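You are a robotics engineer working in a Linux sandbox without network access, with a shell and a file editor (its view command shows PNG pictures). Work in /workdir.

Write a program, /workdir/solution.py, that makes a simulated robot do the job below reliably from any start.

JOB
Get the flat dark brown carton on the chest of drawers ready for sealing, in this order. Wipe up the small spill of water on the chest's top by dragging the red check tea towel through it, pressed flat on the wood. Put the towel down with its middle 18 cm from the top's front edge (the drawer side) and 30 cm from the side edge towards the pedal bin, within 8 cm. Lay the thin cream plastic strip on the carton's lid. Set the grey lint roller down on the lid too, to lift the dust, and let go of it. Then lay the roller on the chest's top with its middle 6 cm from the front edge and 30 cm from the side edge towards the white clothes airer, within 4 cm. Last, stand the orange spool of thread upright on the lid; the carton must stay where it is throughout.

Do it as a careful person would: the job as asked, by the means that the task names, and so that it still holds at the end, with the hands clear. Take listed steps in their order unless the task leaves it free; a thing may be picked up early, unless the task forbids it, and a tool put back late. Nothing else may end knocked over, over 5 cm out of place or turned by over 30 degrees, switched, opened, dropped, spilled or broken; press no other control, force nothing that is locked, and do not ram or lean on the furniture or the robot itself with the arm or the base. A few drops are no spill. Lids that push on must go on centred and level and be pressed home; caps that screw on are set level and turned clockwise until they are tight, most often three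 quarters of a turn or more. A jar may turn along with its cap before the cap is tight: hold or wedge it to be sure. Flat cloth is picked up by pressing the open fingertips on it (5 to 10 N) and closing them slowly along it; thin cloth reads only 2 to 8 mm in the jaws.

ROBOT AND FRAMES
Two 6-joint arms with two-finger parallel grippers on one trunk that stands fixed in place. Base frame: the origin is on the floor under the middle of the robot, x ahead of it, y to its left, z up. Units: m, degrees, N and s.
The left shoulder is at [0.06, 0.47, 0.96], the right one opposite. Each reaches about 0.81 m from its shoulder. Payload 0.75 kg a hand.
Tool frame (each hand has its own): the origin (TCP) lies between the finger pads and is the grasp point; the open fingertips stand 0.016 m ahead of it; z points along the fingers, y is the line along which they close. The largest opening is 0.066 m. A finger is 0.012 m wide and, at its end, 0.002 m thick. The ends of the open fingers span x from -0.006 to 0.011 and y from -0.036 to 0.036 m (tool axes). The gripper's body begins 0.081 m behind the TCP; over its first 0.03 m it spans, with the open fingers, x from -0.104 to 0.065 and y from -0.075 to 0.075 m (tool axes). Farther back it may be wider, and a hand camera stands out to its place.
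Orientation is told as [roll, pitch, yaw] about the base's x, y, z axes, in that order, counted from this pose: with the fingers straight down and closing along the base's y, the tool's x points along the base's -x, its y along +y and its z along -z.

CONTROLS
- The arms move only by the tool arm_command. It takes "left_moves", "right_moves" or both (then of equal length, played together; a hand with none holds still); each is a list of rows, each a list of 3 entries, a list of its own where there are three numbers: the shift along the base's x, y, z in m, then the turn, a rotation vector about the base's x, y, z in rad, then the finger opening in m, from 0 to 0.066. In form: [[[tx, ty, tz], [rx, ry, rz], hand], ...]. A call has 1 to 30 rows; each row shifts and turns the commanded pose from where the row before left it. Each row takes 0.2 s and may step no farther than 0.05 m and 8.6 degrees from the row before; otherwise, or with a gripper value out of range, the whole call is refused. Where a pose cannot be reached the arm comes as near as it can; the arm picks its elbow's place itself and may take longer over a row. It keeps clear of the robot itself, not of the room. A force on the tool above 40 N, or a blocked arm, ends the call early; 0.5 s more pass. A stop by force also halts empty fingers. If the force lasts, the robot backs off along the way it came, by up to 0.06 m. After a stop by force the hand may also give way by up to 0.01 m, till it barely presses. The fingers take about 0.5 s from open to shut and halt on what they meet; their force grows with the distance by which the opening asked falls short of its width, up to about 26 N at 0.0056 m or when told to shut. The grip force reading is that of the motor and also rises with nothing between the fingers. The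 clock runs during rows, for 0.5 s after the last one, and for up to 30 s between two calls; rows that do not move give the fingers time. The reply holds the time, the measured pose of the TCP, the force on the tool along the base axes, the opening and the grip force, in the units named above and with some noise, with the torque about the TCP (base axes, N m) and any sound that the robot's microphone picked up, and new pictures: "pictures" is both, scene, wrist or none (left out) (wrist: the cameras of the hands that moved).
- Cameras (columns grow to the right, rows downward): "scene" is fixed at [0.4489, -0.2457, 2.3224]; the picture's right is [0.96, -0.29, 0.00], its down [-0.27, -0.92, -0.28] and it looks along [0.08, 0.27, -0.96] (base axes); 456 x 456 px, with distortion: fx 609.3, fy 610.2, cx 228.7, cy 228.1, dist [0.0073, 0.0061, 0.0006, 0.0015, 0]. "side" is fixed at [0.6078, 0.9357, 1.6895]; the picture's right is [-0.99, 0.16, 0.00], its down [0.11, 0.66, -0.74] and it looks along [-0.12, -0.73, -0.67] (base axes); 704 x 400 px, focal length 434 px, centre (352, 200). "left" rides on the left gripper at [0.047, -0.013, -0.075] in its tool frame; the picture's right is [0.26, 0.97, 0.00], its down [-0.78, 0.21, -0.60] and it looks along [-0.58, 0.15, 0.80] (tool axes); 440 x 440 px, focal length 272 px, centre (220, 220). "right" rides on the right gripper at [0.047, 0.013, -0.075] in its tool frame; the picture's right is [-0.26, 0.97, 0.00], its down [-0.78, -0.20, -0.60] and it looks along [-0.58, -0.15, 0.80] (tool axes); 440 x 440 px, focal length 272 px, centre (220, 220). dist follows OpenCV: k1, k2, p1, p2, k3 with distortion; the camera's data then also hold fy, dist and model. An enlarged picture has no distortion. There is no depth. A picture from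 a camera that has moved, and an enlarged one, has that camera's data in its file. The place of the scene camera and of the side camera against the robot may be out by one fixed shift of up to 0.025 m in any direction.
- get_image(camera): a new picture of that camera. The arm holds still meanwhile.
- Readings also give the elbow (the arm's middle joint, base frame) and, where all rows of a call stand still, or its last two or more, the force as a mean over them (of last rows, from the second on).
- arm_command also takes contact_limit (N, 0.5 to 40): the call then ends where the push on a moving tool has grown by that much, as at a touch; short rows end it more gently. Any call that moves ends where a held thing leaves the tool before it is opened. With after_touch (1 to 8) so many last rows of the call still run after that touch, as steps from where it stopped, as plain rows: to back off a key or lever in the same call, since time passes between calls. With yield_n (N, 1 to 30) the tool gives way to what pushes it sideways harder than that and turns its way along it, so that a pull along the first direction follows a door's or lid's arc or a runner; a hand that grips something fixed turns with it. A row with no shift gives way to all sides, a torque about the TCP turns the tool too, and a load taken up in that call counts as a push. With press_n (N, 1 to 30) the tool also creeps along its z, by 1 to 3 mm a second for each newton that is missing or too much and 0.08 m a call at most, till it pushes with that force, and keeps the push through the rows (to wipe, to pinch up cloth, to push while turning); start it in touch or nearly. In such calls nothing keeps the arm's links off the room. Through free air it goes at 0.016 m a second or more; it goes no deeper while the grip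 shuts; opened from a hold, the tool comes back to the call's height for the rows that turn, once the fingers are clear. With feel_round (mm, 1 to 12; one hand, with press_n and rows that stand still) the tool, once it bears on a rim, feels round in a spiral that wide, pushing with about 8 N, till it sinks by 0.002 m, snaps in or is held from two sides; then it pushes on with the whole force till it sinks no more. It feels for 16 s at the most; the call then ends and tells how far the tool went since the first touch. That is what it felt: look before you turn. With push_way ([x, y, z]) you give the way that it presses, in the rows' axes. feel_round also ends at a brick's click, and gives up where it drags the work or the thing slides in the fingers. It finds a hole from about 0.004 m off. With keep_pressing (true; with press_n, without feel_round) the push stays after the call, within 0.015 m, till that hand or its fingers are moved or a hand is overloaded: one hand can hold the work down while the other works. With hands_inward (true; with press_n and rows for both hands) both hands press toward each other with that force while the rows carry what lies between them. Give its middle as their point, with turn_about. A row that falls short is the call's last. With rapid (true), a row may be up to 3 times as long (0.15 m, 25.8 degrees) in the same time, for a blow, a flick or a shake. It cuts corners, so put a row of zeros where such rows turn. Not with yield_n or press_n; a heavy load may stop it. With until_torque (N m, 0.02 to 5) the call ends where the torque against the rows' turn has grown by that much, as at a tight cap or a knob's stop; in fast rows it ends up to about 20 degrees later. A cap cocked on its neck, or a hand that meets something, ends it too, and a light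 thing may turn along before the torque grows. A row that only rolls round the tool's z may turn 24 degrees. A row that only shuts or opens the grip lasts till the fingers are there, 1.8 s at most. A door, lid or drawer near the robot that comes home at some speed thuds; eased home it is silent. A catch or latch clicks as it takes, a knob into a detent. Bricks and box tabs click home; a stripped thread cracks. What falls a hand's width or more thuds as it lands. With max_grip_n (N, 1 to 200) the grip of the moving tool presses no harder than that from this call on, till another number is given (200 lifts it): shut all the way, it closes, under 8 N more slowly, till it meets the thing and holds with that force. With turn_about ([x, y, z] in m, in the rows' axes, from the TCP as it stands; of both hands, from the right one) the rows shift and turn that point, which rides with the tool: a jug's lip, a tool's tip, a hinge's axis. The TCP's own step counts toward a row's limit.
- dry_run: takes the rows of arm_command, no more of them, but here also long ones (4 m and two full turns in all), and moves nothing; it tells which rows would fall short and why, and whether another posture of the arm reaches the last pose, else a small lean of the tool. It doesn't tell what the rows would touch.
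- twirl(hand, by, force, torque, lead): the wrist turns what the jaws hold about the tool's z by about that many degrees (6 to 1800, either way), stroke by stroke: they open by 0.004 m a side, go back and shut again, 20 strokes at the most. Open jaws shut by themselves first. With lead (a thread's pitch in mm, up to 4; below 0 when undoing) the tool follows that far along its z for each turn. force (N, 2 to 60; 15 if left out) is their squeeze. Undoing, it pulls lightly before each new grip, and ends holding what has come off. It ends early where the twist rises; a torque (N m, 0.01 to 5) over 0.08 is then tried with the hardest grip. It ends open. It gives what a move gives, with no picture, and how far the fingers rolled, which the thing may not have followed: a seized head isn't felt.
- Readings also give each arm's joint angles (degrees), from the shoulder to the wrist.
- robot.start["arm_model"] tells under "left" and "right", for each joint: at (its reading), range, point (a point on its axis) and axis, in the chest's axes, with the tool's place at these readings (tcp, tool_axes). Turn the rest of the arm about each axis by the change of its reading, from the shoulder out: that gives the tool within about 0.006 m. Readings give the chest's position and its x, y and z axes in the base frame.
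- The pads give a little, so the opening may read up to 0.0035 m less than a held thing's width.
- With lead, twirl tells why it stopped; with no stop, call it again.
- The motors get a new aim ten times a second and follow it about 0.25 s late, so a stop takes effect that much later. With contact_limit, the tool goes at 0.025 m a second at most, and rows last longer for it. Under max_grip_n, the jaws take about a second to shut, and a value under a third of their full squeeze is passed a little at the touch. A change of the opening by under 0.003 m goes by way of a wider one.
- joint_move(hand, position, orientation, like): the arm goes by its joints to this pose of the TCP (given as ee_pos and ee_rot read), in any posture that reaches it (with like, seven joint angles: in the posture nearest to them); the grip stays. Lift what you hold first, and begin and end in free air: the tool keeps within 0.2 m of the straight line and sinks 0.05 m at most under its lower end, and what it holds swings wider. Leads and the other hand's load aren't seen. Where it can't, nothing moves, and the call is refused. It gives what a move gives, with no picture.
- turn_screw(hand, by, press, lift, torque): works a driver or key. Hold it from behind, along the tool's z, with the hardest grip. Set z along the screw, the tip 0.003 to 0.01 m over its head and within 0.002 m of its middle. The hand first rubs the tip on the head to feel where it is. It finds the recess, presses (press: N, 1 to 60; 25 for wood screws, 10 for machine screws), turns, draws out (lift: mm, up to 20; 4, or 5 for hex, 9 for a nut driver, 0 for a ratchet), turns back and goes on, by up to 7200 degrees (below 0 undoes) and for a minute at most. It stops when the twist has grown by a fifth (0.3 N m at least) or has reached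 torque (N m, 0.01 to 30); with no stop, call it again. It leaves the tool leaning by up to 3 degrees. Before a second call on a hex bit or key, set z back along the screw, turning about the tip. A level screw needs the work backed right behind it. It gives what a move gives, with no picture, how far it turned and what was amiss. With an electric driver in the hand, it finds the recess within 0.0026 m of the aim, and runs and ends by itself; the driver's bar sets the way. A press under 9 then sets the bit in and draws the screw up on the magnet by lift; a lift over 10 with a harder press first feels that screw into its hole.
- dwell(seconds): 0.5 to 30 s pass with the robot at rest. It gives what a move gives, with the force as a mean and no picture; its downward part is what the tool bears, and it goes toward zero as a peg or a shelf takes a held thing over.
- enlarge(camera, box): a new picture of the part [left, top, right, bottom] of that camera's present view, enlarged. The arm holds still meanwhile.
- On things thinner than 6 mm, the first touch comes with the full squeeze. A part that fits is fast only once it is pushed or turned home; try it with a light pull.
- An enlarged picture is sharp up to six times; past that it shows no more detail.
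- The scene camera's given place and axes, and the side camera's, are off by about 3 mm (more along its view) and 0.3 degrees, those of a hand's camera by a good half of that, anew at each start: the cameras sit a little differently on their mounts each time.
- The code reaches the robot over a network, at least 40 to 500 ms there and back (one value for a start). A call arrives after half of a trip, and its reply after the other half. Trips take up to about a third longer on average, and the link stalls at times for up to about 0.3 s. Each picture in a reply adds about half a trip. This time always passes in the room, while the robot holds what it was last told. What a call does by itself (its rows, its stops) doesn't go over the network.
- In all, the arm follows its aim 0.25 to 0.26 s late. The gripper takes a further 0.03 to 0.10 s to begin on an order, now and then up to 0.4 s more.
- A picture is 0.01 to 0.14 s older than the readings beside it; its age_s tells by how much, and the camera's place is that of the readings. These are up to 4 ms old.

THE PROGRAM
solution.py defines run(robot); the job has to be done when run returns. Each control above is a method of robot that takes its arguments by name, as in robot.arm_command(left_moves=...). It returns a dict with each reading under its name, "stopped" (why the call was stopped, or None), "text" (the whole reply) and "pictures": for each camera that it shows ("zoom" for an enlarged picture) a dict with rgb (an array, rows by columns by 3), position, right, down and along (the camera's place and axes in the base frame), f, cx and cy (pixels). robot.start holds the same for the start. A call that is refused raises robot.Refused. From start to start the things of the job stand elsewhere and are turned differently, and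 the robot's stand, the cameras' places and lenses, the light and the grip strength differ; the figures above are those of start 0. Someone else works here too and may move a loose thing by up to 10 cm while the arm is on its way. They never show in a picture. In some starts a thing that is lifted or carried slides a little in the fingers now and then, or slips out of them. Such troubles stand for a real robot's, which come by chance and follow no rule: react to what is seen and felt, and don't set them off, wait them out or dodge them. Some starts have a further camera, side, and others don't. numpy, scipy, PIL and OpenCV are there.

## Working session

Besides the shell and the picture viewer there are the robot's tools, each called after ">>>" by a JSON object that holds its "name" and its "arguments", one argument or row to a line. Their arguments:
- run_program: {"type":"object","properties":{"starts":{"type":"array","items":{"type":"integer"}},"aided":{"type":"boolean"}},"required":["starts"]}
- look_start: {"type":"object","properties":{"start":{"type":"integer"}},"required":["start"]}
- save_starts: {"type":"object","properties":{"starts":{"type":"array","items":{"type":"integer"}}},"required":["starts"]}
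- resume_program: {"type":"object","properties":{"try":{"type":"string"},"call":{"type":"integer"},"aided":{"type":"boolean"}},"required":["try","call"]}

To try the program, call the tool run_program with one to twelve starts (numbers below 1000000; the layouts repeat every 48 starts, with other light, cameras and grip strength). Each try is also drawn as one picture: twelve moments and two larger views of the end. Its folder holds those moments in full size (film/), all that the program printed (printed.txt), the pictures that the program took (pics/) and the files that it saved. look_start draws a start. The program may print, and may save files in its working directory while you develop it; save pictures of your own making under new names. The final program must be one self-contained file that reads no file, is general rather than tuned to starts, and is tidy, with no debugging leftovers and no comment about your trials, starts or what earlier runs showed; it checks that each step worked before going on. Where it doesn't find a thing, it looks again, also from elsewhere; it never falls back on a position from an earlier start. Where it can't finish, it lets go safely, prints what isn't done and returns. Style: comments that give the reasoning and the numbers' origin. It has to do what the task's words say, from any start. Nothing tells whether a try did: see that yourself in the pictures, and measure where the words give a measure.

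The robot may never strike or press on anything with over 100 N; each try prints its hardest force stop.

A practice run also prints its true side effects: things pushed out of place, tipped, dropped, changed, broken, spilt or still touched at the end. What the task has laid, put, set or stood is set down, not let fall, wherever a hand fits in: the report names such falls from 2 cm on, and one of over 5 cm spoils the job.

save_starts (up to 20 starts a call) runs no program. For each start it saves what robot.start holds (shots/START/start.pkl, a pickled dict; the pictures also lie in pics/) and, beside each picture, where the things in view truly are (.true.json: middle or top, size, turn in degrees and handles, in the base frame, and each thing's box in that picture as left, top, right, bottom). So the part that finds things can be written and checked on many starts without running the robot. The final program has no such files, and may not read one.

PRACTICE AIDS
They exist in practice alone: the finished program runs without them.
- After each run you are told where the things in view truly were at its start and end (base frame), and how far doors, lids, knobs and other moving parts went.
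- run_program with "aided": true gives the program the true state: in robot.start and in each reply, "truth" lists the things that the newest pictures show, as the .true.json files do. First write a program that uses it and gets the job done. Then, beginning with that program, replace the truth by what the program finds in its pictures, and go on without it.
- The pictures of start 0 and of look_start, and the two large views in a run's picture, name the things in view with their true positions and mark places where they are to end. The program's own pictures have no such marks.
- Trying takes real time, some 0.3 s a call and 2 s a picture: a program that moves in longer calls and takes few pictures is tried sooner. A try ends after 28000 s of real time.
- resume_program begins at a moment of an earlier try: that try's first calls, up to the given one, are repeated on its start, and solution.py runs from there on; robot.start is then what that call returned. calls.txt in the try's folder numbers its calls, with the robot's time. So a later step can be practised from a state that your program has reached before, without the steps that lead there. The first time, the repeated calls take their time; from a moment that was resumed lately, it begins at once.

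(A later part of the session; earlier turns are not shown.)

```bash
cd /workdir/dev; cat src/55_calib.py src/60_plan.py
```

```text
# ------------------------------------------------------------------ where a hand truly is
def finger_mask(view, arm):
    """The pixels of a hand camera's picture that the hand's own fingers take up."""
    finger = FINGER + (0, arm.gap / 2, 0)
    finger = np.vstack([finger, finger * (1, 0, 1) + (0, arm.gap / 2, 0), grid((-0.03,), (arm.gap / 2, 0.07), (-0.08,))])
    return grow(covers(view, arm.pose.world(finger)) | covers(view, arm.pose.world(finger * (1, -1, 1))), 9)


def correlation(a, b, weight):
    """Weighted correlation along the last axis."""
    weight = weight / (weight.sum(-1, keepdims=True) + 1e-9)
    a, b = (x - np.sum(x * weight, -1, keepdims=True) for x in (a, b))
    return np.sum(a * b * weight, -1) / np.sqrt(np.sum(a * a * weight, -1) * np.sum(b * b * weight, -1) + 1e-9)


class Pattern:
    """The towel's red lines and its hem as the scene camera maps them: a target for the hand cameras."""

    def __init__(self, view, sheet, towel):
        self.sheet, self.cells = sheet, sheet.points(TOP + 0.002)
        self.lines = view.sample(redness(view), self.cells) * towel
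        self.towel, self.near = towel, grow(towel, 0.03 / sheet.cell)

    def sharpness(self, camera, focal):
        """A weight for each cell: the lines are 0.005 m wide, so they fade where a pixel covers more."""
        ray = self.cells - camera.p
        footprint = np.sum(ray * ray, -1) / np.abs(ray[..., 2]) / focal
        return self.near / (1 + (footprint / 0.004) ** 2)

    def rough(self, view, hand, free, red):
        """Twists of the hand that bring the picture near the map, the likeliest first."""
        cells, weight = self.cells[::5, ::5], self.sharpness(view.camera, view.focal)[::5, ::5]
        use = weight > 0
        wanted = [blur(image, 4)[::5, ::5][use] for image in (self.lines, self.towel)]
        light = view.colour[..., LIGHT] - np.percentile(view.colour[..., LIGHT], 95)
        images = np.dstack([blur(red, 6), blur(np.maximum(ramp(light, -1.1, -0.5), red), 3), free])
        twists = grid(*[np.radians(steps(7.5, 2.5))] * 3, steps(0.018, 0.018), steps(0.018, 0.018), [0])
        back = Rotation.from_rotvec(twists[:, :3]).as_matrix()
        seen = view.sample(images, (cells[use] - hand.p - twists[:, None, 3:]) @ back + hand.p)
        score = sum(correlation(seen[..., k], wanted[k], seen[..., 2] * weight[use]) for k in (0, 1))
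        return twists[np.argsort(-score)[:3]]

    def align(self, view, hand, free, red, twist):
        """Gauss-Newton from a rough twist: (twist, information matrix, correlation of picture and map)."""
        prior = np.diag(1 / np.array([0.1] * 3 + [0.03] * 2 + [0.015]) ** 2)
        for sigma in (0.012, 0.012, 0.008, 0.008, 0.005, 0.005, 0.003, 0.003, 0.003):
            true = hand.twisted(twist)
            camera = true @ hand.inverse() @ view.camera
            seen, valid = cv2.split(view.sample(np.dstack([red, free]), hand.world(true.local(self.cells))))
            sigma /= self.sheet.cell
            weight = self.sharpness(camera, view.focal) * valid * blur(valid, sigma) ** 4
            use = weight > 0.02
            if use.sum() < 500:
                return twist, None, 0.0
            seen, wanted = blur(seen * valid, sigma), blur(self.lines * valid, sigma)
            seen *= np.sum(weight * wanted) / (np.sum(weight * seen) + 1e-9)
            # A twist moves each ray; where the ray meets the top, it slides over the map's slope.
            slope = np.dstack(np.gradient((seen + wanted) / 2, self.sheet.cell))[use] @ self.sheet.frame.R[:, :2].T
            ray = self.cells[use] - camera.p
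            slope[:, 2] = -np.sum(slope * ray, 1) / ray[:, 2]
            J = np.hstack([np.cross(self.cells[use] - true.p, slope), slope])
            # Neighbouring cells err together (blur, waves in the cloth), so some 200 count as one.
            weighted = J.T * weight[use] / (200 * np.average((seen - wanted)[use] ** 2, weights=weight[use]))
            twist = twist + np.linalg.solve(weighted @ J + prior, weighted @ (seen - wanted)[use] - prior @ twist)
        return twist, weighted @ J, correlation(seen[use], wanted[use], weight[use])

    def sight(self, arm, blocks):
        """What the arm's newest picture says of its pose: (twist from the reading, information, match from 0 to 1)."""
        view, hand = arm.view(), arm.pose
        hidden = finger_mask(view, arm)
        for corners in blocks:
            if view.camera.local(corners)[:, 2].min() > 0.01:
                hidden |= covers(view, corners)
        free, red = np.float32(~hidden), redness(view)
        starts = [np.zeros(6)] if arm.sightings else self.rough(view, hand, free, red)
        twist, weight, match = max((self.align(view, hand, free, red, start) for start in starts), key=lambda fit: fit[2])
        true = hand.twisted(twist)
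        return np.r_[Rotation.from_matrix(true.R @ arm.reading.R.T).as_rotvec(), true.p - arm.reading.p], weight, match

    def unmoved(self, view):
        """Whether a new scene picture shows the lines where they were mapped, as far as no arm hides them."""
        lines = view.sample(redness(view), self.cells) * self.near
        return np.sum(lines * grow(self.lines > 0.3, 2)) > 0.7 * np.sum(lines)


# ------------------------------------------------------------------ planning
HOVER = 0.09             # the last look is taken from here: the open fingers are then still above the lid
CARRY = LID + 0.04       # a carried thing's underside clears the strip on the lid by more than the arm's sag
IMPOSSIBLE = 300         # costs from here on mean that something cannot be done


def box_distance(points, pose, size):
    """From each point to a box; negative inside it."""
    out = np.abs(pose.local(points)) - np.asarray(size) / 2
    return np.linalg.norm(np.maximum(out, 0), axis=-1) + np.minimum(out.max(-1), 0)


def cramp(distance, roomy=0.02):
    """The cost of coming this near to something. The hands are placed to about 0.003 m."""
    return 8 * ramp(distance, roomy, 0.003) ** 2 + 1000 * (distance < 0.003)


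def boxes_of(kind, pose):
    """A box round each part of a thing."""
    ends = [(part.corners.min(0), part.corners.max(0)) for part in kind.parts]
    return [(pose.shifted(pose.R @ (low + high) / 2), high - low) for low, high in ends]


def skin(kind):
    """Points along the long edges of a thing's boxes."""
    ends = [(part.corners.min(0), part.corners.max(0)) for part in kind.parts]
    return np.vstack([grid(np.linspace(low[0], high[0], 7), (low[1], high[1]), (low[2], high[2])) for low, high in ends])


@dataclass
class Spots:
    """Poses that a thing could be put in, and the cost of each."""
    poses: Pose
    cost: np.ndarray

    def plus(self, cost):
        possible = self.cost + cost < IMPOSSIBLE
        return Spots(self.poses[possible], (self.cost + cost)[possible])

    def off(self, point):
        return np.linalg.norm((self.poses.p - point)[:, :2], axis=1)


class Room:
    """What is known of the chest and the things on it."""

    def __init__(self, chest):
        self.chest = chest
        self.sheet = Sheet(chest, (0, -CHEST[1] / 2), (CHEST[0], CHEST[1] / 2), 0.002)
        self.top = chest.shifted(chest.R[:, 0] * CHEST[0] / 2)
        self.carton = self.towel = None
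        self.things = {}

    def at(self, place, height=TOP):
        """A point given by its distance from the front edge and to the left of the middle."""
        return self.chest.world(np.r_[place, height - TOP])

    def on_lid(self, pose):
        return pose.p[..., 2] > LID

    def margin(self, kind, poses, lid):
        """How far inside the lid's edges, or the top's, the thing's feet are."""
        frame, size = (self.carton, CARTON[:2]) if lid else (self.top, CHEST)
        feet = frame.local(poses.world(np.outer(kind.feet, (1, 0, 0))))
        return (size / 2 - np.abs(feet[..., :2])).min((-1, -2))

    def obstacles(self, but, lid):
        """Boxes for all that stands up from the top (or from the lid), apart from one thing."""
        wall = self.top.shifted(self.top.R[:, 0] * (CHEST[0] / 2 + 0.5)), (1, 3, 3)
        airer = self.top.shifted(-self.top.R[:, 1] * (CHEST[1] / 2 + 0.65)), (CHEST[0], 1, 3)   # it stands over 0.15 m off
        things = [b for kind, pose in self.things.items() if kind is not but for b in boxes_of(kind, pose)]
        return [wall, airer] + things + ([] if lid else [(self.carton, CARTON)])

    def distance(self, points, but, lid):
        return np.min([box_distance(points, *b).min(-1) for b in self.obstacles(but, lid)], 0)

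    def hand_cost(self, hands, gap, but, lid):
        """For the room that the hand has at these poses. The fingers may come down to the surface, the rest may not."""
        body = hands.world(BODY)
        below = [(self.carton, CARTON), (self.top.shifted(-UP / 2), np.r_[CHEST, 1])]
        room = np.min([box_distance(body, *b).min(-1) for b in below + self.obstacles(but, lid)], 0)
        return np.maximum(cramp(room - 0.004), cramp(self.distance(hands.world(fingers(gap)), but, lid)))

    def spots(self, kind, frame, along, across, turn, lid):
        """The poses in which the thing has support and room, on a grid of places and yaws."""
        x, y, yaw = grid(along, across, np.arange(0, 360, turn)).T
        x, y, _ = frame.world(np.c_[x, y, 0 * x]).T
        poses = kind.resting(0, x, y, LID if lid else TOP, yaw + frame.yaw)
        margin = self.margin(kind, poses, lid)
        return Spots(poses, 6 * ramp(margin, kind.roomy, 0.018) ** 2 + 1000 * (margin < 0.02)).plus(
            cramp(self.distance(poses.world(skin(kind)), kind, lid), 0.025))

    def lid_spots(self, kind):
        spots = self.spots(kind, self.carton, steps(0.15, 0.015), steps(0.075, 0.015), 15, True)
        return spots.plus(6 * spots.off(self.carton.p))

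    def goal_spots(self):
        """For the roller: near the goal, with its head on bare wood. Half of the tolerance is left for errors."""
        spots = self.spots(ROLLER, self.chest, *(g + steps(0.02, 0.005) for g in ROLLER_GOAL), 10, False)
        off = spots.off(self.at(ROLLER_GOAL))
        bare = ndimage.distance_transform_edt(~self.towel) * self.sheet.cell
        bare = self.sheet.sample(bare, spots.poses.world(np.outer(np.linspace(*ROLLER.feet, 5), (1, 0, 0)))).min(1)
        return spots.plus(3 * (off / 0.02) ** 2 + 1000 * (off > 0.021) + 25 * ramp(bare, 0.025, 0) ** 2)

    def relay_spots(self, kind):
        """Places on the top where a thing can wait for a new grasp. The roller's goal is not among them."""
        spots = self.spots(kind, self.chest, np.arange(0.05, 0.2, 0.02), steps(0.36, 0.02), 15, False)
        return spots.plus(1000 * (spots.off(self.at(ROLLER_GOAL)) < ROLLER_WITHIN + 0.03))


@dataclass
class Plan:
    side: str
    grip: Pose        # of the hand in the thing's axes
    gap: float
    target: Pose
    cost: float


def lifted(hands, things, kind):
    """The hands raised straight up until the things that they hold are at the height for carrying."""
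    return hands.shifted((CARRY - things.world(skin(kind))[..., 2].min(-1))[..., None] * UP)


def grasps(room, kind):
    """Poses for the hand that close across the thing, with an opening and a cost for each."""
    thing = room.things[kind]
    lid, upright = room.on_lid(thing), thing.R[2, 0] > 0.7
    if upright:
        yaws, tilts, leans = np.arange(0, 360, 15), steps(50, 10), [0]
    else:
        yaws, tilts, leans = thing.yaw + np.array([0, 180]), steps(55, 5), steps(kind.lean, max(kind.lean / 3, 1))
    gaps = np.minimum(kind.width + np.array([0.04, 0.028, 0.02, 0.014]), OPEN)
    yaw, tilt, lean, hold, gap = grid(yaws, tilts, leans, kind.holds, gaps).T
    hands = Pose(thing.world(np.outer(hold, (1, 0, 0))), tool_axes(yaw, tilt, lean))
    # On a low thing the fingertips reach the surface before the thing is level with the grasp point.
    lowest = hands.world(fingers(gap))[..., 2].min(-1)
    hands = raised(hands, hands.p[:, 2] + (LID if lid else TOP) + 0.001 - lowest)
    cost = ((tilt / 35) ** 2 + 2 * (lean / max(kind.lean, 1)) ** 2 + ((hold - kind.holds[0]) / 0.04) ** 2
            + 2.5 * ((gaps[0] - gap) / 0.026) ** 2)
    ways = [0 * UP, 0.025 * UP, -0.025 * hands.R[..., 2], -0.05 * hands.R[..., 2]]
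    cost = cost + np.max([room.hand_cost(hands.shifted(way), gap, kind, lid) for way in ways], 0)
    best = np.arange(0, len(cost), len(gaps)) + cost.reshape(-1, len(gaps)).argmin(1)
    best = best[cost[best] < IMPOSSIBLE]
    return hands[best], gap[best], cost[best]


def posture_cost(side, hands, things, kind):
    """For the worst posture among those of going down to a thing, of holding it there and of lifting it."""
    stations = (hands, 1), (lifted(hands, things, kind), 0.8), (raised(hands, TRAVEL), 0.4)
    return np.max([Posture(side, station).cost() * weight for station, weight in stations], 0)


def with_sequel(kind, spots, later):
    """The spots, each with the added cost of taking the thing on from there to the best of the later ones.

    This is a rough look ahead: it weighs the arms' postures, not the room round the hand.
    """
    yaw, tilt, lean = grid((0, 180), steps(48, 16), (-kind.lean, 0, kind.lean)).T
    grips = Pose(np.tile([kind.holds[0], 0, 0], (len(yaw), 1)), tool_axes(yaw, tilt, lean))
    grips = kind.resting(0, 0, 0, -kind.rests[0][0], 0).inverse() @ grips
    onward = []
    for side in SHOULDER:
        start, end = (posture_cost(side, s.poses[:, None] @ grips, s.poses[:, None], kind) for s in (spots, later))
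        onward.append(np.min(start + (tilt / 35) ** 2 + np.min(end + later.cost[:, None], 0, initial=1000), 1))
    return spots.plus(np.minimum(np.min(onward, 0), 60))


def plan_move(room, kind, spots):
    """The cheapest way for one hand to take the thing to one of the spots; None if there is none."""
    thing = room.things[kind]
    targets, target_cost = spots.poses, spots.cost
    hands, gaps, grasp_cost = grasps(room, kind)
    plans = []
    for side in SHOULDER if len(target_cost) and len(gaps) else ():
        pick_cost = grasp_cost + posture_cost(side, hands, thing, kind)
        able = np.argsort(pick_cost)[:min(500, np.sum(pick_cost < IMPOSSIBLE))]
        if not len(able):
            continue
        grips = thing.inverse() @ hands[able]
        # All pairs of grasp and spot are first ranked by the reach alone, which is quick.
        wrists = targets.world(grips.p - HAND * grips.R[..., 2]) + 0.04 * UP
        reach = np.linalg.norm(wrists - SHOULDER[side], axis=-1)
        steep = 1000 * (targets.R[:, 2] @ grips.R[..., 2].T > -0.5)
        rough = target_cost[:, None] + pick_cost[able] + 8 * ramp(reach, 0.5, 0.596) ** 3 + 1000 * (reach > 0.596) + steep
        t, g = np.unravel_index(np.argsort(rough, axis=None)[:4000], rough.shape)
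        places = targets[t] @ grips[g]
        cost = (target_cost[t] + pick_cost[able[g]] + posture_cost(side, places, targets[t], kind)
                + room.hand_cost(places, gaps[able[g]], kind, room.on_lid(targets[0])))
        for k in np.argsort(cost)[:30]:
            way = glide(side, lifted(hands[able[g[k]]], thing, kind), lifted(places[k], targets[t[k]], kind), 16)[1]
            plans.append(Plan(side, grips[g[k]], gaps[able[g[k]]], targets[t[k]], cost[k] + way * 0.6))
    return min((plan for plan in plans if plan.cost < IMPOSSIBLE), key=lambda plan: plan.cost, default=None)


def plan_drag(room, places, turns):
    """A hand, and its poses, for pressing on the towel at these places while turning by these angles."""
    ways = []
    yaws, tilts = np.arange(0, 360, 10), np.arange(0, 55, 5)
    for side in SHOULDER:
        costs, stations = [], []
        for place, turn in zip(places, turns):
            yaw, tilt = grid(yaws + turn, tilts).T
            hands = Pose(np.tile(room.at(place), (len(yaw), 1)), tool_axes(yaw, tilt))
            hands = hands.shifted((TOP - hands.world(fingers(0.0))[..., 2].min(-1))[:, None] * UP)
            cost = (np.maximum(Posture(side, hands).cost(), 0.4 * Posture(side, raised(hands, TRAVEL)).cost()) + (tilt / 35) ** 2
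                    + room.hand_cost(hands, 0.0 if stations else OPEN, None, False)).reshape(len(yaws), -1)
            costs.append(cost.min(1))
            stations.append(hands[np.arange(len(yaws)) * len(tilts) + cost.argmin(1)])
        cost = np.max(costs, 0) + np.mean(costs, 0)
        ways.append((cost.min(), side, [station[cost.argmin()] for station in stations]))
    cost, side, stations = min(ways, key=lambda way: way[0])
    return (side, stations) if cost < IMPOSSIBLE else None


def plan_look(side, point, turn, tilt):
    """A pose above everything from which the hand's camera sees the point, as steeply as the arm allows.

    The camera looks 37 degrees further ahead than the fingers point.
    """
    x, y, z = grid(np.arange(0.2, 0.6, 0.02), steps(0.8, 0.02), (TRAVEL, TRAVEL + 0.04)).T
    sight = point - np.c_[x, y, z + 0.075]
    slant = np.degrees(np.arctan2(np.linalg.norm(sight[:, :2], axis=1), -sight[:, 2]))
    out = heading(np.c_[x, y] - SHOULDER[side][:2])
    hands = Pose(np.c_[x, y, z], tool_axes(heading(sight) + turn, tilt))
    aside = (heading(sight) - out + 180) % 360 - 180
    cost = Posture(side, hands).cost() + ((slant - 25 - tilt) / 15) ** 2 + (aside / 90) ** 2 + 1000 * (x > point[0])
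    return hands[np.argmin(cost)]
```

```bash
cd /workdir/dev; cat src/70_eyes.py src/80_job.py; cat tail_dev.py build.py
```

```text
# ------------------------------------------------------------------ looking
SEEN = 0.25      # a thing in view scores 0.35 to 0.9, anything else under 0.2


class Eyes:
    """Keeps the room up to date from the cameras."""

    def __init__(self, robot, arms):
        self.robot, self.arms = robot, arms
        self.room = self.move = self.scene = self.white = None

    def zoom(self, point, half):
        """An enlarged scene picture that reaches `half` m to all sides of a point."""
        size = self.scene.shape[0]
        reach = min(half * self.scene.focal / self.scene.camera.local(point)[2], size / 2)
        x, y = np.clip(self.scene.pixels(point), reach, size - reach)
        frame = [int(v) for v in (x - reach, y - reach, x + reach, y + reach)]
        return View(self.robot.enlarge(camera="scene", box=frame)["pictures"]["zoom"], self.move)

    def survey(self):
        """Takes both hands out of the way and finds the towel, the carton and the three things."""
        for arm in self.arms.values():
            arm.park()
        for _ in range(3):
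            picture = self.robot.get_image(camera="scene")["pictures"]["scene"]
            if self.room is None:
                found = find_chest(picture)
                if found is None:
                    continue
                self.room, self.move = Room(found[0]), found[1]
            self.scene = View(picture, self.move)
            towel = find_towel(self.scene, self.room.sheet)
            if towel is not None:
                self.room.towel, self.white = towel
                if self.find_carton():
                    break
        else:
            raise GiveUp("the chest with the towel and the carton is not to be seen")
        for kind in (ROLLER, SPOOL, STRIP):
            self.find(kind)
        dbg('survey', self)  #DBG

    def find_carton(self):
        room = self.room
        pose, score = (None, 0) if room.carton is None else refine(self.scene, BOX, room.carton, 0.006, 1)
        if score < 0.5:
            pose, score = search(self.scene, BOX, self.white, room.sheet.points(TOP)[::4, ::4].reshape(-1, 3))
        if score > SEEN:
            room.carton = pose
        return score > SEEN

    def places(self, view, kind):
        """Where on the top and the lid a camera could see the thing."""
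        room = self.room
        places = room.sheet.points(TOP)[::2, ::2].reshape(-1, 3)
        on_lid = np.all(np.abs(room.carton.local(places)[:, :2]) < CARTON[:2] / 2, 1)
        behind = view.sample(covers(view, room.carton.world(box(*CARTON))), places + UP * 2 * kind.rests[0][0]) > 0.5
        return np.vstack([places[~on_lid & ~behind], places[on_lid] + UP * CARTON[2]])

    def others(self, view, kind):
        """The pixels that belong to the other things."""
        masks = [covers(view, pose.world(part.corners)) for other, pose in self.room.things.items()
                 if other is not kind for part in other.parts]
        return np.any(masks + [np.zeros(view.shape, bool)], 0)

    def find(self, kind):
        """Looks for the thing where it should be, then everywhere; a close-up settles its pose."""
        room, last = self.room, self.room.things.pop(kind, None)
        places = self.places(self.scene, kind)
        # The towel's own stripes pass for a pale thing, so on the towel is the last place to look.
        cloth = (room.sheet.sample(grow(room.towel, 1), places) > 0.5) & (places[:, 2] < LID - 0.01)
        near = np.zeros(len(places), bool) if last is None else np.linalg.norm((places - last.p)[:, :2], axis=1) < 0.025
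        for among, enough in ((near, 0.45), (~cloth, SEEN), (cloth, SEEN)):
            pose, score = search(self.scene, kind, self.white, places[among], self.others(self.scene, kind))
            if score > 0.7 * enough:
                view = self.zoom(pose.p, 0.07 if kind is SPOOL else 0.14)
                close = np.linalg.norm((places - pose.p)[:, :2], axis=1) < 0.025
                pose, score = search(view, kind, self.white, places[close], self.others(view, kind))
                dbg('find', self, kind, pose, score)  #DBG
                if score > enough:
                    room.things[kind] = pose
                    return

    def blocks(self):
        """The corners of the carton and of each part of each thing."""
        return [self.room.carton.world(box(*CARTON))] + [
            pose.world(part.corners) for kind, pose in self.room.things.items() for part in kind.parts]

    def towel_middle(self):
        return self.room.sheet.flat[self.room.towel].mean(0)

    def wet(self, view, hidden=None):
        """The dullness of the bare wood that a camera sees."""
        sheet = self.room.sheet
        hidden = np.zeros(view.shape, bool) if hidden is None else hidden
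        for corners in self.blocks():
            if view.camera.local(corners)[:, 2].min() > 0.01:
                hidden = hidden | covers(view, corners)
        covered = self.room.towel | (view.sample(~hidden, sheet.points(TOP)) < 0.99)
        return dullness(view, sheet, ~grow(np.pad(covered[1:-1, 1:-1], 1, constant_values=True), 0.008 / sheet.cell))

    def calibrate(self, side):
        """Lets the hand look at the towel from three postures, once. False if the towel is not as mapped."""
        arm, room = self.arms[side], self.room
        if arm.sightings:
            return True
        middle = room.at(self.towel_middle())
        pattern = Pattern(self.zoom(middle, 0.3), room.sheet, room.towel)
        for turn, tilt in ((-15, 0), (0, 30), (15, 10)):
            arm.travel(plan_look(side, middle, turn, tilt), pause=1, pictures="both")
            twist, weight, match = pattern.sight(arm, self.blocks())
            still = pattern.unmoved(View(arm.reply["pictures"]["scene"], self.move))
            dbg('sight', arm, twist, match, still)  #DBG
            # A good fit correlates by 0.7 to 0.99. Sag and play, which no constant error of a
            # joint explains, add some 0.3 degrees and 0.0015 m to its uncertainty.
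            if match > 0.55 and still:
                play = np.diag(np.r_[[np.radians(0.3)] * 3, [0.0015] * 3] ** 2)
                arm.learn(twist, np.linalg.inv(np.linalg.inv(weight + np.eye(6)) + play))
            elif not still:
                break
        dbg('calibrated', arm)  #DBG
        return bool(arm.sightings) and still


# ------------------------------------------------------------------ the job
TRIES = 6        # for each step, relays and second looks included


class Job:
    def __init__(self, robot):
        self.arms = {side: Arm(robot, side) for side in SHOULDER}
        self.eyes = Eyes(robot, self.arms)
        self.holding = None      # the arm that holds something, and the height at which it took it up

    @property
    def room(self):
        return self.eyes.room

    def ready(self, side):
        """The arm, calibrated and with the other one out of its way; None if the room must be looked at again."""
        for other in self.arms.values():
            if other.side != side:
                other.park()
        return self.arms[side] if self.eyes.calibrate(side) else None

    # ---- the towel
    def drag(self, places, turns):
        """Pinches the towel at the first place and drags it through the others, pressed on the wood."""
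        plan = plan_drag(self.room, places, turns)
        if plan is None:
            raise GiveUp("no hand can drag the towel there")
        side, stations = plan
        dbg('drag', self, side, stations)  #DBG
        arm, start = self.ready(side), stations[0]
        if arm is None:
            return False
        pattern = Pattern(self.eyes.scene, self.room.sheet, self.room.towel)
        arm.travel(start.shifted(-HOVER * start.R[:, 2]), opening=0.06, pause=1, pictures="both")
        if not pattern.unmoved(View(arm.reply["pictures"]["scene"], self.eyes.move)):
            return False
        down = dict(push_way=[0, 0, -1])
        for force in (7, 9):
            arm.settle(start.shifted(0.02 * UP), 0.006, tries=2, speed=0.08, opening=0.06)
            arm.follow(start.shifted(0.001 * UP), speed=0.04)
            arm.follow(pause=5, press_n=force, **down)
            arm.follow(pause=12, opening=0.0, press_n=force, **down)
            # A fold reads 0.002 m, empty jaws 0.0003. Unpinched, the cloth still follows the pressing tips.
            dbg('pinch', arm)  #DBG
            if arm.gap > 0.001 or force == 9:
                break
            arm.settle(start.shifted(0.025 * UP), 0.012, tries=2, speed=0.08)
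        for station in stations[1:]:
            for _ in range(2):
                if not arm.follow(station.shifted((arm.pose.p[2] - station.p[2]) * UP), speed=0.05, press_n=5, **down):
                    break
        arm.follow(arm.pose.shifted(0.012 * UP))
        arm.follow(pause=4, opening=0.045)
        arm.settle(arm.pose.shifted(0.03 * UP), 0.015, tries=2, speed=0.08)
        return True

    def find_spill(self):
        """The middle of the spill and how dull it is; the hand cameras look if the scene camera shows none."""
        eyes, room = self.eyes, self.room
        wet = eyes.wet(eyes.scene)
        for left in (0, 0.2, -0.2):
            if wet.max() > 0.025:
                break
            point = room.at((0.1, left))
            arm = self.ready(min(SHOULDER, key=lambda side: np.linalg.norm(point - SHOULDER[side])))
            if arm is not None:
                arm.travel(plan_look(arm.side, point, 0, 0), pause=1, pictures="wrist")
                wet = eyes.wet(arm.view(), finger_mask(arm.view(), arm))
        if wet.max() <= 0.025:
            raise GiveUp("the spill is not to be seen")
        labels = ndimage.label(wet > wet.max() / 2)[0]
        return labels == labels.flat[np.argmax(wet)], wet.max()

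    def wipe(self):
        eyes, room = self.eyes, self.room
        patch, dull = self.find_spill()
        for _ in range(TRIES):
            spill, middle = room.sheet.flat[patch].mean(0), eyes.towel_middle()
            dbg('spill', spill, dull, patch.sum())  #DBG
            # Led by a corner, the towel swings round and spares the things along the front edge. The
            # corner is the one near the spill and far from the roller, pressed 0.04 m inside its hems.
            inner = room.sheet.flat[ndimage.distance_transform_edt(room.towel) * room.sheet.cell > 0.04]
            cost = 1.5 * np.linalg.norm(inner - spill, axis=1) - 2 * np.linalg.norm(inner - middle, axis=1)
            if ROLLER in room.things:
                cost -= 0.3 * np.linalg.norm(inner - room.chest.local(room.things[ROLLER].p)[:2], axis=1)
            corner = inner[np.argmin(cost)]
            # The strokes cover the spill's length; the way back stops short, to leave the roller's goal bare.
            strokes = [spill + (0, left) for left in (0.005, 0.025, -0.025, 0.01)]
            places = [corner] + strokes + [corner + (-0.02, 0.05)]
            # A sheet dragged at r from its middle turns by r x d / (r^2 + g^2), g being 0.155 m for this towel.
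            r = corner - middle
            turns = [np.degrees((r[0] * d[1] - r[1] * d[0]) / (r @ r + 0.155 ** 2)) for d in places - corner]
            dragged = self.drag(places, turns)
            eyes.survey()
            left = eyes.wet(eyes.scene)[patch]
            dbg('left', left.max(), np.mean(left > dull / 2), np.mean(room.towel[patch]))  #DBG
            if dragged and np.mean(left > max(dull / 2, 0.02)) < 0.05:
                return
        raise GiveUp("the water would not come off")

    def put_towel(self):
        """Pulls the towel to its place. It is aimed 0.05 m behind and left of the goal, to keep it off
        the things along the front edge and off the roller's goal."""
        eyes, room = self.eyes, self.room
        for _ in range(TRIES):
            middle = eyes.towel_middle()
            if np.linalg.norm(middle - TOWEL_GOAL) < TOWEL_WITHIN - 0.018:
                return
            way = TOWEL_GOAL + (0.04, 0.025) - middle
            # Pulled on the line through its middle, near the leading hem, it neither turns nor rucks up.
            inner = room.sheet.flat[ndimage.distance_transform_edt(room.towel) * room.sheet.cell > 0.05]
            along, across = ((inner - middle) @ unit(v) for v in (way, way[::-1] * (1, -1)))
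            lead = inner[np.argmax(along - 3 * np.abs(across))]
            self.drag([lead, lead + way], [0, 0])
            eyes.survey()
        raise GiveUp("the towel would not go to its place")

    # ---- the other things
    def locate(self, kind):
        """Makes sure that the thing's pose is known: if the scene camera missed it, the hands go and look."""
        eyes, room = self.eyes, self.room
        if kind not in room.things:
            eyes.survey()
        for place in ((0.06, -0.3), (0.06, -0.1), (0.25, -0.26), (0.06, 0.2)):
            if kind in room.things:
                return
            point = room.at(place)
            arm = self.ready(min(SHOULDER, key=lambda side: np.linalg.norm(point - SHOULDER[side])))
            if arm is not None:
                arm.travel(plan_look(arm.side, point, 0, 0), pause=1, pictures="wrist")
                view = arm.view()
                pose, score = search(view, kind, arm.white, eyes.places(view, kind), finger_mask(view, arm))
                if score > SEEN:
                    room.things[kind] = pose
        if kind not in room.things:
            raise GiveUp(f"the {kind.name} is not to be seen")

    def pick(self, arm, kind, plan):
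        """Looks once more from close by, takes the thing and lifts it. Returns its pose in the hand, or None."""
        room, thing = self.room, self.room.things[kind]
        hand = thing @ plan.grip
        arm.travel(hand.shifted(-HOVER * hand.R[:, 2]), opening=OPEN, pause=1, pictures="wrist")
        view = arm.view()
        seen, score = refine(view, kind, thing, 0.015, 5, finger_mask(view, arm))
        dbg('hover', self, arm, kind, thing, seen, score)  #DBG
        if score < 0.35:
            return None
        thing = room.things[kind] = seen
        hand = thing @ plan.grip
        back = -hand.R[:, 2]
        arm.follow(hand.shifted(0.075 * back), opening=plan.gap, pause=2)
        for height, within in ((0.04, 0.004), (0.015, 0.003), (0, 0.003)):
            arm.settle(hand.shifted(height * back), within, tries=3, speed=0.06)
        dbg('at', self, arm, kind, hand)  #DBG
        arm.follow(pause=5, opening=max(kind.width - 0.008, 0))
        arm.follow(pause=1, opening=0.0)
        held = arm.pose.inverse() @ thing
        dbg('closed', self, arm, kind)  #DBG
        if abs(arm.gap - kind.width) > 0.008:
            self.release(arm, plan.gap)
            return None
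        self.holding = arm, kind, held
        over = lifted(hand, thing, kind)
        if (arm.follow(hand.shifted(0.035 * UP), speed=0.06) or arm.follow(over, speed=0.12)
                or arm.pose.p[2] < over.p[2] - 0.012 and arm.follow(over)):
            dbg('lost', arm)  #DBG
        return held

    def holds(self, arm, kind):
        return abs(arm.gap - kind.width) < 0.008

    def release(self, arm, gap):
        """Opens slowly, takes the load off the fingertips and draws the hand back along its fingers."""
        arm.opening = arm.gap - 0.006 if arm.gap > 0.006 else arm.opening
        arm.follow(pause=5, opening=gap)
        self.holding = None
        start = arm.pose
        arm.follow(start.shifted(0.012 * UP), speed=0.04)
        arm.follow(start.shifted(0.012 * UP - 0.06 * start.R[:, 2]), speed=0.08)

    def place(self, arm, kind, plan, held):
        """Carries the thing to the plan's target and sets it down. Tells whether it stayed in the hand till then."""
        hand = plan.target @ held.inverse()
        if self.holds(arm, kind):
            arm.follow(lifted(hand, plan.target, kind), speed=0.15)
        for height, within in ((0.02, 0.004), (0.006, 0.003), (-0.001, 0.003)):
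            if self.holds(arm, kind):
                arm.settle(hand.shifted(height * UP), within, tries=2, speed=0.07)
        dbg('down', self, arm, kind, hand)  #DBG
        if not self.holds(arm, kind):
            self.holding = None
            return False
        self.release(arm, plan.gap)
        self.room.things[kind] = plan.target
        return True

    def move(self, kind, spots, there):
        """Sets the thing down on one of spots(), by way of the top if no single grasp will do, until there(pose)."""
        room = self.room
        for _ in range(TRIES):
            self.locate(kind)
            final = spots()
            plan, direct = plan_move(room, kind, final), True
            if plan is None or plan.cost > final.cost.min() + 22:
                relay = plan_move(room, kind, with_sequel(kind, room.relay_spots(kind), final))
                # The second grasp has its own risk, which is taken as a cost of 6.
                if relay is not None and (plan is None or relay.cost + 6 < plan.cost):
                    plan, direct = relay, False
            if plan is None:
                raise GiveUp(f"no hand can take the {kind.name} from where it is to its place")
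            dbg('plan', self, kind, plan, direct)  #DBG
            arm = self.ready(plan.side)
            held = arm and self.pick(arm, kind, plan)
            placed = held and self.place(arm, kind, plan, held)
            self.eyes.survey()
            self.locate(kind)
            if placed and direct and there(room.things[kind]):
                return
        raise GiveUp(f"the {kind.name} did not get to its place")

    def rests_on_lid(self, kind, pose):
        return self.room.on_lid(pose) and self.room.margin(kind, pose, True) > 0.003

    def roller_spots(self):
        return with_sequel(ROLLER, self.room.lid_spots(ROLLER), self.room.goal_spots())

    def strip_spots(self):
        """The strip leaves the roller the part of the lid that the roller will need."""
        spots = self.room.lid_spots(STRIP)
        if ROLLER not in self.room.things:
            return spots
        later = self.roller_spots()
        plan = plan_move(self.room, ROLLER, later)
        roller = plan.target if plan else later.poses[np.argmin(later.cost)]
        near = np.min([box_distance(spots.poses.world(skin(STRIP)), *b).min(-1) for b in boxes_of(ROLLER, roller)], 0)
        return spots.plus(2 * cramp(near, 0.035))

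    def lay_strip(self):
        self.move(STRIP, self.strip_spots, lambda pose: self.rests_on_lid(STRIP, pose))

    def dust_lid(self):
        self.move(ROLLER, self.roller_spots, lambda pose: self.rests_on_lid(ROLLER, pose))

    def lay_roller(self):
        goal = self.room.at(ROLLER_GOAL)
        self.move(ROLLER, self.room.goal_spots,
                  lambda pose: not self.room.on_lid(pose) and np.linalg.norm((pose.p - goal)[:2]) < ROLLER_WITHIN - 0.008)

    def stand_spool(self):
        self.move(SPOOL, lambda: self.room.lid_spots(SPOOL), lambda pose: self.rests_on_lid(SPOOL, pose) and pose.R[2, 0] > 0.7)


def run(robot):
    job = Job(robot)
    todo = [("wipe up the spill", job.wipe), ("put the towel in its place", job.put_towel),
            ("lay the strip on the lid", job.lay_strip), ("set the roller on the lid", job.dust_lid),
            ("lay the roller in its place", job.lay_roller), ("stand the spool on the lid", job.stand_spool)]
    try:
        job.eyes.survey()
        while todo:
            todo[0][1]()
            dbg('done', todo[0][0])  #DBG
            todo.pop(0)
    except (GiveUp, robot.Refused) as trouble:
        print(f"Stopped: {trouble}. Not done: {'; '.join(name for name, _ in todo)}.")
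    else:
        print("All done.")
# ---- development only
import pickle, time, traceback
class Rec:
    log=[]; T={}; n=0; t0=time.time(); clock=0
    def __init__(s,r): s.r=r; s.start=r.start; s.Refused=r.Refused; s.note('start',{},r.start)
    def note(s,name,kw,r):
        for t in r.get('truth',[]): Rec.T[t['name']]=t
        Rec.clock=r.get('clock',Rec.clock)
        if r.get('pictures'): Rec.log.append((name,Rec.n,dict(Rec.T),r))
    def __getattr__(s,name):
        def f(**kw):
            r=getattr(s.r,name)(**kw); Rec.n+=1; s.note(name,kw,r); return r
        return f
NAMES={'strip':'plastic strip','roller':'lint roller','spool':'thread spool','carton':'brown carton'}
ST={}
def say(*a):
    with open('log.txt','a') as f: print(f'{Rec.n:3d} {Rec.clock:5.1f}',*a,file=f)
def mm(v): return '['+' '.join(f'{x*1000:.0f}' for x in v)+']'
def tshift():
    c=Rec.T.get('chest of drawers top'); return ST['room'].chest.p-(np.array(c['top'])-[0.223,0,0]) if c else None
def terr(kind,pose):
    t=Rec.T.get(NAMES[kind.name])
    if t is None or pose is None or 'room' not in ST or tshift() is None: return ''
    a=(pose.yaw-t['yaw']+90)%180-90
    return f"err{mm(pose.p-tshift()-t['centre'])}"+(f' {a:.0f}deg' if kind is not SPOOL else '')+f" tilt{t['tilt']}"
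def tuv(name):
    t=Rec.T.get(name); c=Rec.T.get('chest of drawers top')
    return '' if not t or not c else mm(np.array(t['centre'])-np.array(c['top'])+[0.223,0,0])+f"y{t.get('yaw','')} t{t.get('tilt','')}"
def dbg(tag,*a):
    if tag=='move':
        arm,goal,n,opt=a; r=arm.reply; h=arm.side
        e='' if goal is None else f"e{mm(arm.pose.p-goal.p)} {Rotation.from_matrix(arm.pose.R@goal.R.T).magnitude()*57.3:.1f}d"
        say('    mv',h[0],n,mm(ST['room'].chest.local(arm.pose.p)) if 'room' in ST else '',e,'F',np.round(r[h+'_wrist_force']).astype(int).tolist(),'g',r[h+'_finger_gap'],f'r{Posture(h,arm.reading).reach:.3f}',opt.get('press_n',''),opt.get('contact_limit',''),('STOP '+r['stopped']) if r['stopped'] else '')
    elif tag=='find':
        e,k,p,s=a; ST['room']=e.room; say('  find',k.name,f'{s:.2f}',terr(k,p))
    elif tag=='survey':
        e=a[0]; ST['room']=e.room; say('survey towel',mm(e.towel_middle()),'true',tuv('red check tea towel'),'carton',terr(BOX,e.room.carton),tuv('brown carton'),*[f'| {k} {tuv(NAMES[k])}' for k in('strip','roller','spool')],f'real{time.time()-Rec.t0:.0f}')
        Rec.log.append(('survey',Rec.n,dict(Rec.T),dict(chest=(e.room.chest.p,e.room.chest.R),move=e.move.p,white=e.white)))
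    elif tag=='sight': arm,x,m,st=a; say('  sight',arm.side,np.degrees(x[:3]).round(1),mm(x[3:]),f'{m:.2f}',st)
    elif tag=='calibrated': say('  cal',(a[0].errors*[1,.6,.6,3,2,2.5,15,15,4]).round(1).tolist(),'shift',mm(tshift()) if tshift() is not None else '')
    elif tag=='plan':
        j,k,p,d=a; r=j.room; h=r.things[k]@p.grip; g=p.target@p.grip
        say('plan',k.name,p.side,'' if d else 'RELAY',f"c{p.cost:.0f} g{p.gap*1000:.0f} x{p.grip.p[0]*1000:.0f} t{np.degrees(np.arccos(-h.R[2,2])):.0f} l{abs(np.degrees(np.arcsin(h.R[2,1]))):.0f} r{Posture(p.side,h).reach:.2f}/{Posture(p.side,g).reach:.2f} >{mm(r.chest.local(p.target.p))} y{p.target.yaw:.0f}")
    elif tag=='hover':
        j,arm,k,old,new,s=a; say('  hover',k.name,f'{s:.2f}','moved',mm(new.p-old.p),terr(k,new))
        Rec.log.append(('hover',Rec.n,dict(Rec.T),dict(kind=k.name,side=arm.side,errors=arm.errors,reply=arm.reply,old=(old.p,old.R),shift=tshift())))
    elif tag in('at','down'): j,arm,k,h=a; say(' ',tag,'off(tool)',mm(h.local(arm.pose.p)),tuv(NAMES[k.name]))
    elif tag=='closed': j,arm,k=a; say('  closed',arm.gap,tuv(NAMES[k.name]))
    elif tag=='pinch': say('  pinch',a[0].gap)
    elif tag=='lost': say('  LOST',a[0].reply['stopped'])
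    elif tag=='drag': j,side,st=a; say('drag',side,*[f"{mm(j.room.chest.local(s.p)[:2])}y{heading(s.R[:,1])-90:.0f}t{np.degrees(np.arccos(-s.R[2,2])):.0f}r{Posture(side,s).reach:.2f}" for s in st])
    else: say(tag,*a)
_run=run
def run(robot):
    try: _run(Rec(robot))
    except Exception: say(traceback.format_exc()); print(traceback.format_exc()[-600:])
    finally: pickle.dump(Rec.log,open('log.pkl','wb')); say(f'end real{time.time()-Rec.t0:.0f} cpu{time.process_time():.0f}')
"""Concatenates src/ into a program. build.py dev|final [out]"""
import sys,glob,re
def text(dev):
    t=''.join(open(f).read() for f in sorted(glob.glob('/workdir/dev/src/*.py')))
    if not dev: t=''.join(l for l in t.splitlines(True) if '#DBG' not in l)
    return t
def module():
    import types; m=types.ModuleType('S'); sys.modules['S']=m; m.dbg=lambda *a,**k:None; exec(compile(text(True),'S','exec'),m.__dict__); open('/workdir/dev/S','w').write(text(True)); return m
if __name__=='__main__':
    dev=sys.argv[1]!='final'; t=text(dev)
    if dev: t+='\n'+open('/workdir/dev/tail_%s.py'%sys.argv[1]).read()
    open(sys.argv[2] if len(sys.argv)>2 else '/workdir/solution.py','w').write(t)
```

View /workdir/start0/pics/000_scene.png

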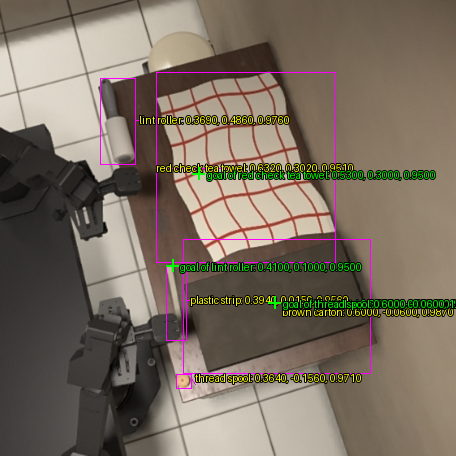

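```bash
cd /workdir/dev; cat common.py t_spill0.py t_things.py fake.py; ls /workdir/runs; cat /workdir/shots/16/pics/*scene.true.json | head -c 3000
```

```text
import pickle, json, glob, os, numpy as np, cv2
from PIL import Image
def load(s):
    d=pickle.load(open(f'/workdir/shots/{s}/start.pkl','rb'))
    T={}
    for f in glob.glob(f'/workdir/shots/{s}/pics/*.true.json'):
        for t in json.load(open(f))['things']: T[t['name']]=t
    return d,T
def starts(): return sorted(int(x) for x in os.listdir('/workdir/shots'))
def sheet(ims,cols,path,labels=None):
    h=max(i.shape[0] for i in ims); w=max(i.shape[1] for i in ims)
    rows=(len(ims)+cols-1)//cols
    S=np.zeros((rows*h,cols*w,3),np.uint8)
    for k,i in enumerate(ims):
        if i.ndim==2: i=np.dstack([i]*3)
        i=np.ascontiguousarray(i).astype(np.uint8).copy()
        if labels: cv2.putText(i,str(labels[k]),(4,16),0,0.55,(0,255,255),2)
        S[k//cols*h:k//cols*h+i.shape[0],k%cols*w:k%cols*w+i.shape[1]]=i
    Image.fromarray(S).save(path)
def proj(p,P):
    P=np.asarray(P,float); d=P-p['position']
    z=d@p['along']; x=d@p['right']/z; y=d@p['down']/z
    if 'dist' in p and p['dist'] is not None:
        k1,k2,p1,p2,k3=p['dist']; r2=x*x+y*y; k=1+k1*r2+k2*r2**2+k3*r2**3
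        x,y=x*k+2*p1*x*y+p2*(r2+2*x*x), y*k+p1*(r2+2*y*y)+2*p2*x*y
    return np.stack([p['f']*x+p['cx'],p.get('fy',p['f'])*y+p['cy']],-1)
def rect(p,x0,x1,y0,y1,z,res):
    xs=np.arange(x1,x0,-res); ys=np.arange(y1,y0,-res)
    X,Y=np.meshgrid(xs,ys,indexing='ij')
    uv=proj(p,np.dstack([X,Y,np.full_like(X,z)])).astype(np.float32)-0.5
    return cv2.remap(p['rgb'],uv[...,0],uv[...,1],cv2.INTER_CUBIC)
from common import *; import build,time,sys; S=build.module()
sh=pickle.load(open('shifts.pkl','rb')); ims=[]; L=[]
for s in [0,1,2,4,7,8,10,11,12,13,14,18,22,25,28,33]:
    d,T=load(s); O=np.array(T['chest of drawers top']['top'])-[0.223,0,0]
    v=S.View(d['pictures']['scene'],S.Pose(sh[s],np.eye(3))); ch=S.flat(*O,0)
    q=S.Sheet(ch,(0,-0.15),(0.13,0.2),0.0015); c=v.sample(v.colour,q.points(0.95))[::-1,::-1]
    p=dict(d['pictures']['scene']); p['position']=p['position']+sh[s]
    rgb=rect(p,O[0],O[0]+0.131,O[1]-0.15,O[1]+0.2005,0.95,0.0015)[:c.shape[0],:c.shape[1]]
    g=lambda x,k:np.dstack([np.clip(128+(x-np.median(x))*k,0,255)]*3)
    ims.append(np.vstack([np.clip(rgb*1.3,0,255),g(c[...,1],1200),g(c[...,2],450),g((c[...,1]+c[...,2])/2,700)])); L.append(s)
sheet(ims,8,'../v/t.png',L)
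from common import *; import build,time,sys; S=build.module()
sh=pickle.load(open('shifts.pkl','rb')); ims=[]; L=[]
for s in (range(36) if len(sys.argv)<2 else map(int,sys.argv[1:])):
    d,T=load(s); t=time.time(); O=np.array(T['chest of drawers top']['top'])-[0.223,0,0]
    v=S.View(d['pictures']['scene'],S.Pose(sh[s],np.eye(3))); ch=S.flat(*O,0)
    sheet_=S.Sheet(ch,(0,-0.4),(0.446,0.4),0.002)
    tw,white=S.find_towel(v,sheet_); c=sheet_.flat[tw].mean(0)
    out=f'{s:2d} tw {((c+O[:2]-T["red check tea towel"]["centre"][:2])*1000).round()} {tw.sum()*4e-6:.3f}'
    pl=S.Sheet(ch,(0,-0.4),(0.446,0.4),0.008).points(0.95).reshape(-1,3)
    res={}
    def rep(k,n,p,sc):
        global out
        res[k]=p
        if p is None: out+=f' | {k.name} none'; return
        if n in T:
            e=(p.p-T[n]['centre'])*1000; a=(p.yaw-T[n]['yaw']+90)%180-90
            out+=f' | {k.name[:3]} {sc:.2f} {e[0]:5.1f} {e[1]:5.1f}'+(f' {a:4.1f}' if k is not S.SPOOL else ' up' if p.R[2,0]>.7 else ' LIE')
    car,sc=S.search(v,S.BOX,white,pl); rep(S.BOX,'brown carton',car,sc)
    pl=S.Sheet(ch,(0,-0.4),(0.446,0.4),0.004).points(0.95).reshape(-1,3)
    on=np.all(np.abs(car.local(pl)[:,:2])<S.CARTON[:2]/2,1); vis=v.sample(S.covers(v,car.world(S.box(*S.CARTON))),pl+[0,0,0.02])<0.5
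    pl=np.vstack([pl[vis&~on],pl[on]+[0,0,0.075]])
    pl=pl[sheet_.sample(tw,pl)<0.5]
    for k,n in((S.ROLLER,'lint roller'),(S.STRIP,'plastic strip'),(S.SPOOL,'thread spool')): rep(k,n,*S.search(v,k,white,pl))
    print(out,round(time.time()-t,1))
    im=cv2.resize(d['pictures']['scene']['rgb'],None,fx=1,fy=1).copy()
    for k,p in res.items():
        if p is None: continue
        for part in k.parts: cv2.polylines(im,[np.round(v.pixels(S.outline(p.world(part.corners),v.camera.p,80)[0])).astype(np.int32)],True,(0,255,0),1)
    e=tw&~S.ndimage.binary_erosion(tw); q=np.round(v.pixels(sheet_.points(0.952)[e])).astype(int).clip(0,455); im[q[:,1],q[:,0]]=(0,0,255)
    ims.append(im); L.append(s)
sheet(ims[:12],4,'../v/t.png',L)
"""Stand-in robot for smoke tests: ideal arms, frozen scene; each step is entered once."""
from common import *; import sys,importlib.util,os
from scipy.spatial.transform import Rotation as Rot
os.makedirs('/tmp/fk',exist_ok=True); os.chdir('/tmp/fk'); open('log.txt','w')
sp=importlib.util.spec_from_file_location('solution','/workdir/solution.py'); S=importlib.util.module_from_spec(sp); sys.modules['solution']=S; sp.loader.exec_module(S)
class Fake:
    class Refused(Exception): pass
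    def __init__(s,n):
        s.start,T=load(n); s.start['truth']=list(T.values()); s.st=dict(s.start); s.sc=s.start['pictures']['scene']; s.P={}; s.cam={}; s.w=0.026
        for h in('left','right'):
            s.P[h]=S.Pose(np.array(s.st[h+'_ee_pos']),Rot.from_euler('xyz',s.st[h+'_ee_rot'],degrees=True).as_matrix()@S.DOWN); s.cam[h]=s.P[h].inverse()@S.View(s.start['pictures'][h]).camera
    def render(s,pos,R,f,cx,cy,n,z):
        u,v=np.meshgrid(np.arange(n)+.5,np.arange(n)+.5); d=np.dstack([(u-cx)/f,(v-cy)/f,0*u+1])@R.T
        W=pos+d*((z-pos[2])/np.minimum(d[...,2],-0.01))[...,None]; q=proj(s.sc,W).astype(np.float32)-.5
        return dict(rgb=cv2.remap(s.sc['rgb'],q[...,0],q[...,1],cv2.INTER_CUBIC),position=pos,right=R[:,0],down=R[:,1],along=R[:,2],f=f,cx=cx,cy=cy)
    def get_image(s,camera): return {'pictures':{camera:s.start['pictures'][camera]}}
    def enlarge(s,camera,box):
        c=S.View(s.sc).camera; k=456/(box[2]-box[0]); return {'pictures':{'zoom':s.render(c.p,c.R,s.sc['f']*k,(s.sc['cx']-box[0])*k,(s.sc['cy']-box[1])*k,456,0.95)}}
    def arm_command(s,pictures='none',**kw):
        pics={}
        for h in s.P:
            if h+'_moves' not in kw: continue
            assert 1<=len(kw[h+'_moves'])<=30
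            for t,r,g in kw[h+'_moves']:
                assert np.linalg.norm(t)<=0.05 and np.linalg.norm(r)<=np.radians(8.6) and 0<=g<=0.066,(t,r,g)
                s.P[h]=s.P[h].twisted(np.r_[r,t]); s.st['clock']+=0.2
            s.st['clock']+=0.7
            s.st.update({h+'_ee_pos':s.P[h].p,h+'_ee_rot':Rot.from_matrix(s.P[h].R@S.DOWN).as_euler('xyz',True),h+'_finger_gap':max(g,s.w)})
            c=s.P[h]@s.cam[h]
            if pictures!='none': pics[h]=s.render(c.p,c.R,272,220,220,440,0.96)
        if pictures=='both': pics['scene']=s.sc
        return dict(s.st,pictures=pics,stopped=None)
f=Fake(int(sys.argv[1])); job=S.Job(S.Rec(f)); S.TRIES=1; job.eyes.survey()
for step,w in(('wipe',0.002),('put_towel',0.002),('lay_strip',0.014),('dust_lid',0.026),('lay_roller',0.026),('stand_spool',0.026)):
    f.w=w
    try: getattr(job,step)()
    except S.GiveUp as e: print(step,e)
003_start0
004_start0
004_start20
004_start5
005_start1
005_start29
005_start3
005_start7
006_start11
006_start17
006_start6
006_start9
007_start0
007_start3
{"time_s": 0.0, "things": [{"name": "red check tea towel", "centre": [0.682, 0.152, 0.951], "corners": [[0.531, 0.373, 0.951], [0.552, -0.071, 0.951], [0.844, -0.08, 0.951], [0.823, 0.364, 0.951]], "top_z": 0.953, "box": [177, 215, 400, 386]}, {"name": "chest of drawers top", "top": [0.623, 0.05, 0.95], "size": [0.788, 0.438], "yaw": -90.0}, {"name": "plastic strip", "centre": [0.425, -0.19, 0.956], "size": [0.17, 0.014, 0.012], "yaw": 90.0, "tilt": 0, "foot_top_z": [0.95, 0.962], "box": [76, 182, 156, 196]}, {"name": "brown carton", "centre": [0.65, -0.21, 0.987], "size": [0.36, 0.19, 0.075], "yaw": -180.0, "tilt": 0, "foot_top_z": [0.95, 1.025], "box": [53, 200, 166, 396]}, {"name": "lint roller", "centre": [0.453, 0.278, 0.976], "size": [0.217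, 0.051, 0.051], "yaw": 93.0, "tilt": 0, "foot_top_z": [0.95, 1.001], "handles": [[0.456, 0.222, 0.976]], "box": [285, 161, 393, 193]}, {"name": "thread spool", "centre": [0.42, -0.306, 0.971], "size": [0.028, 0.028, 0.043], "yaw": -71.0, "tilt": 0, "foot_top_z": [0.95, 0.993], "box": [50, 181, 70, 199]}, {"name": "top chest drawer", "centre": [0.556, 0.05, 0.81], "handles": [[0.386, 0.251, 0.831], [0.386, -0.151, 0.831]], "moves": "slides", "axis": [-1.0, 0.0, 0.0], "now": 0.0, "shut_open": [0.0, 0.343]}]}
```

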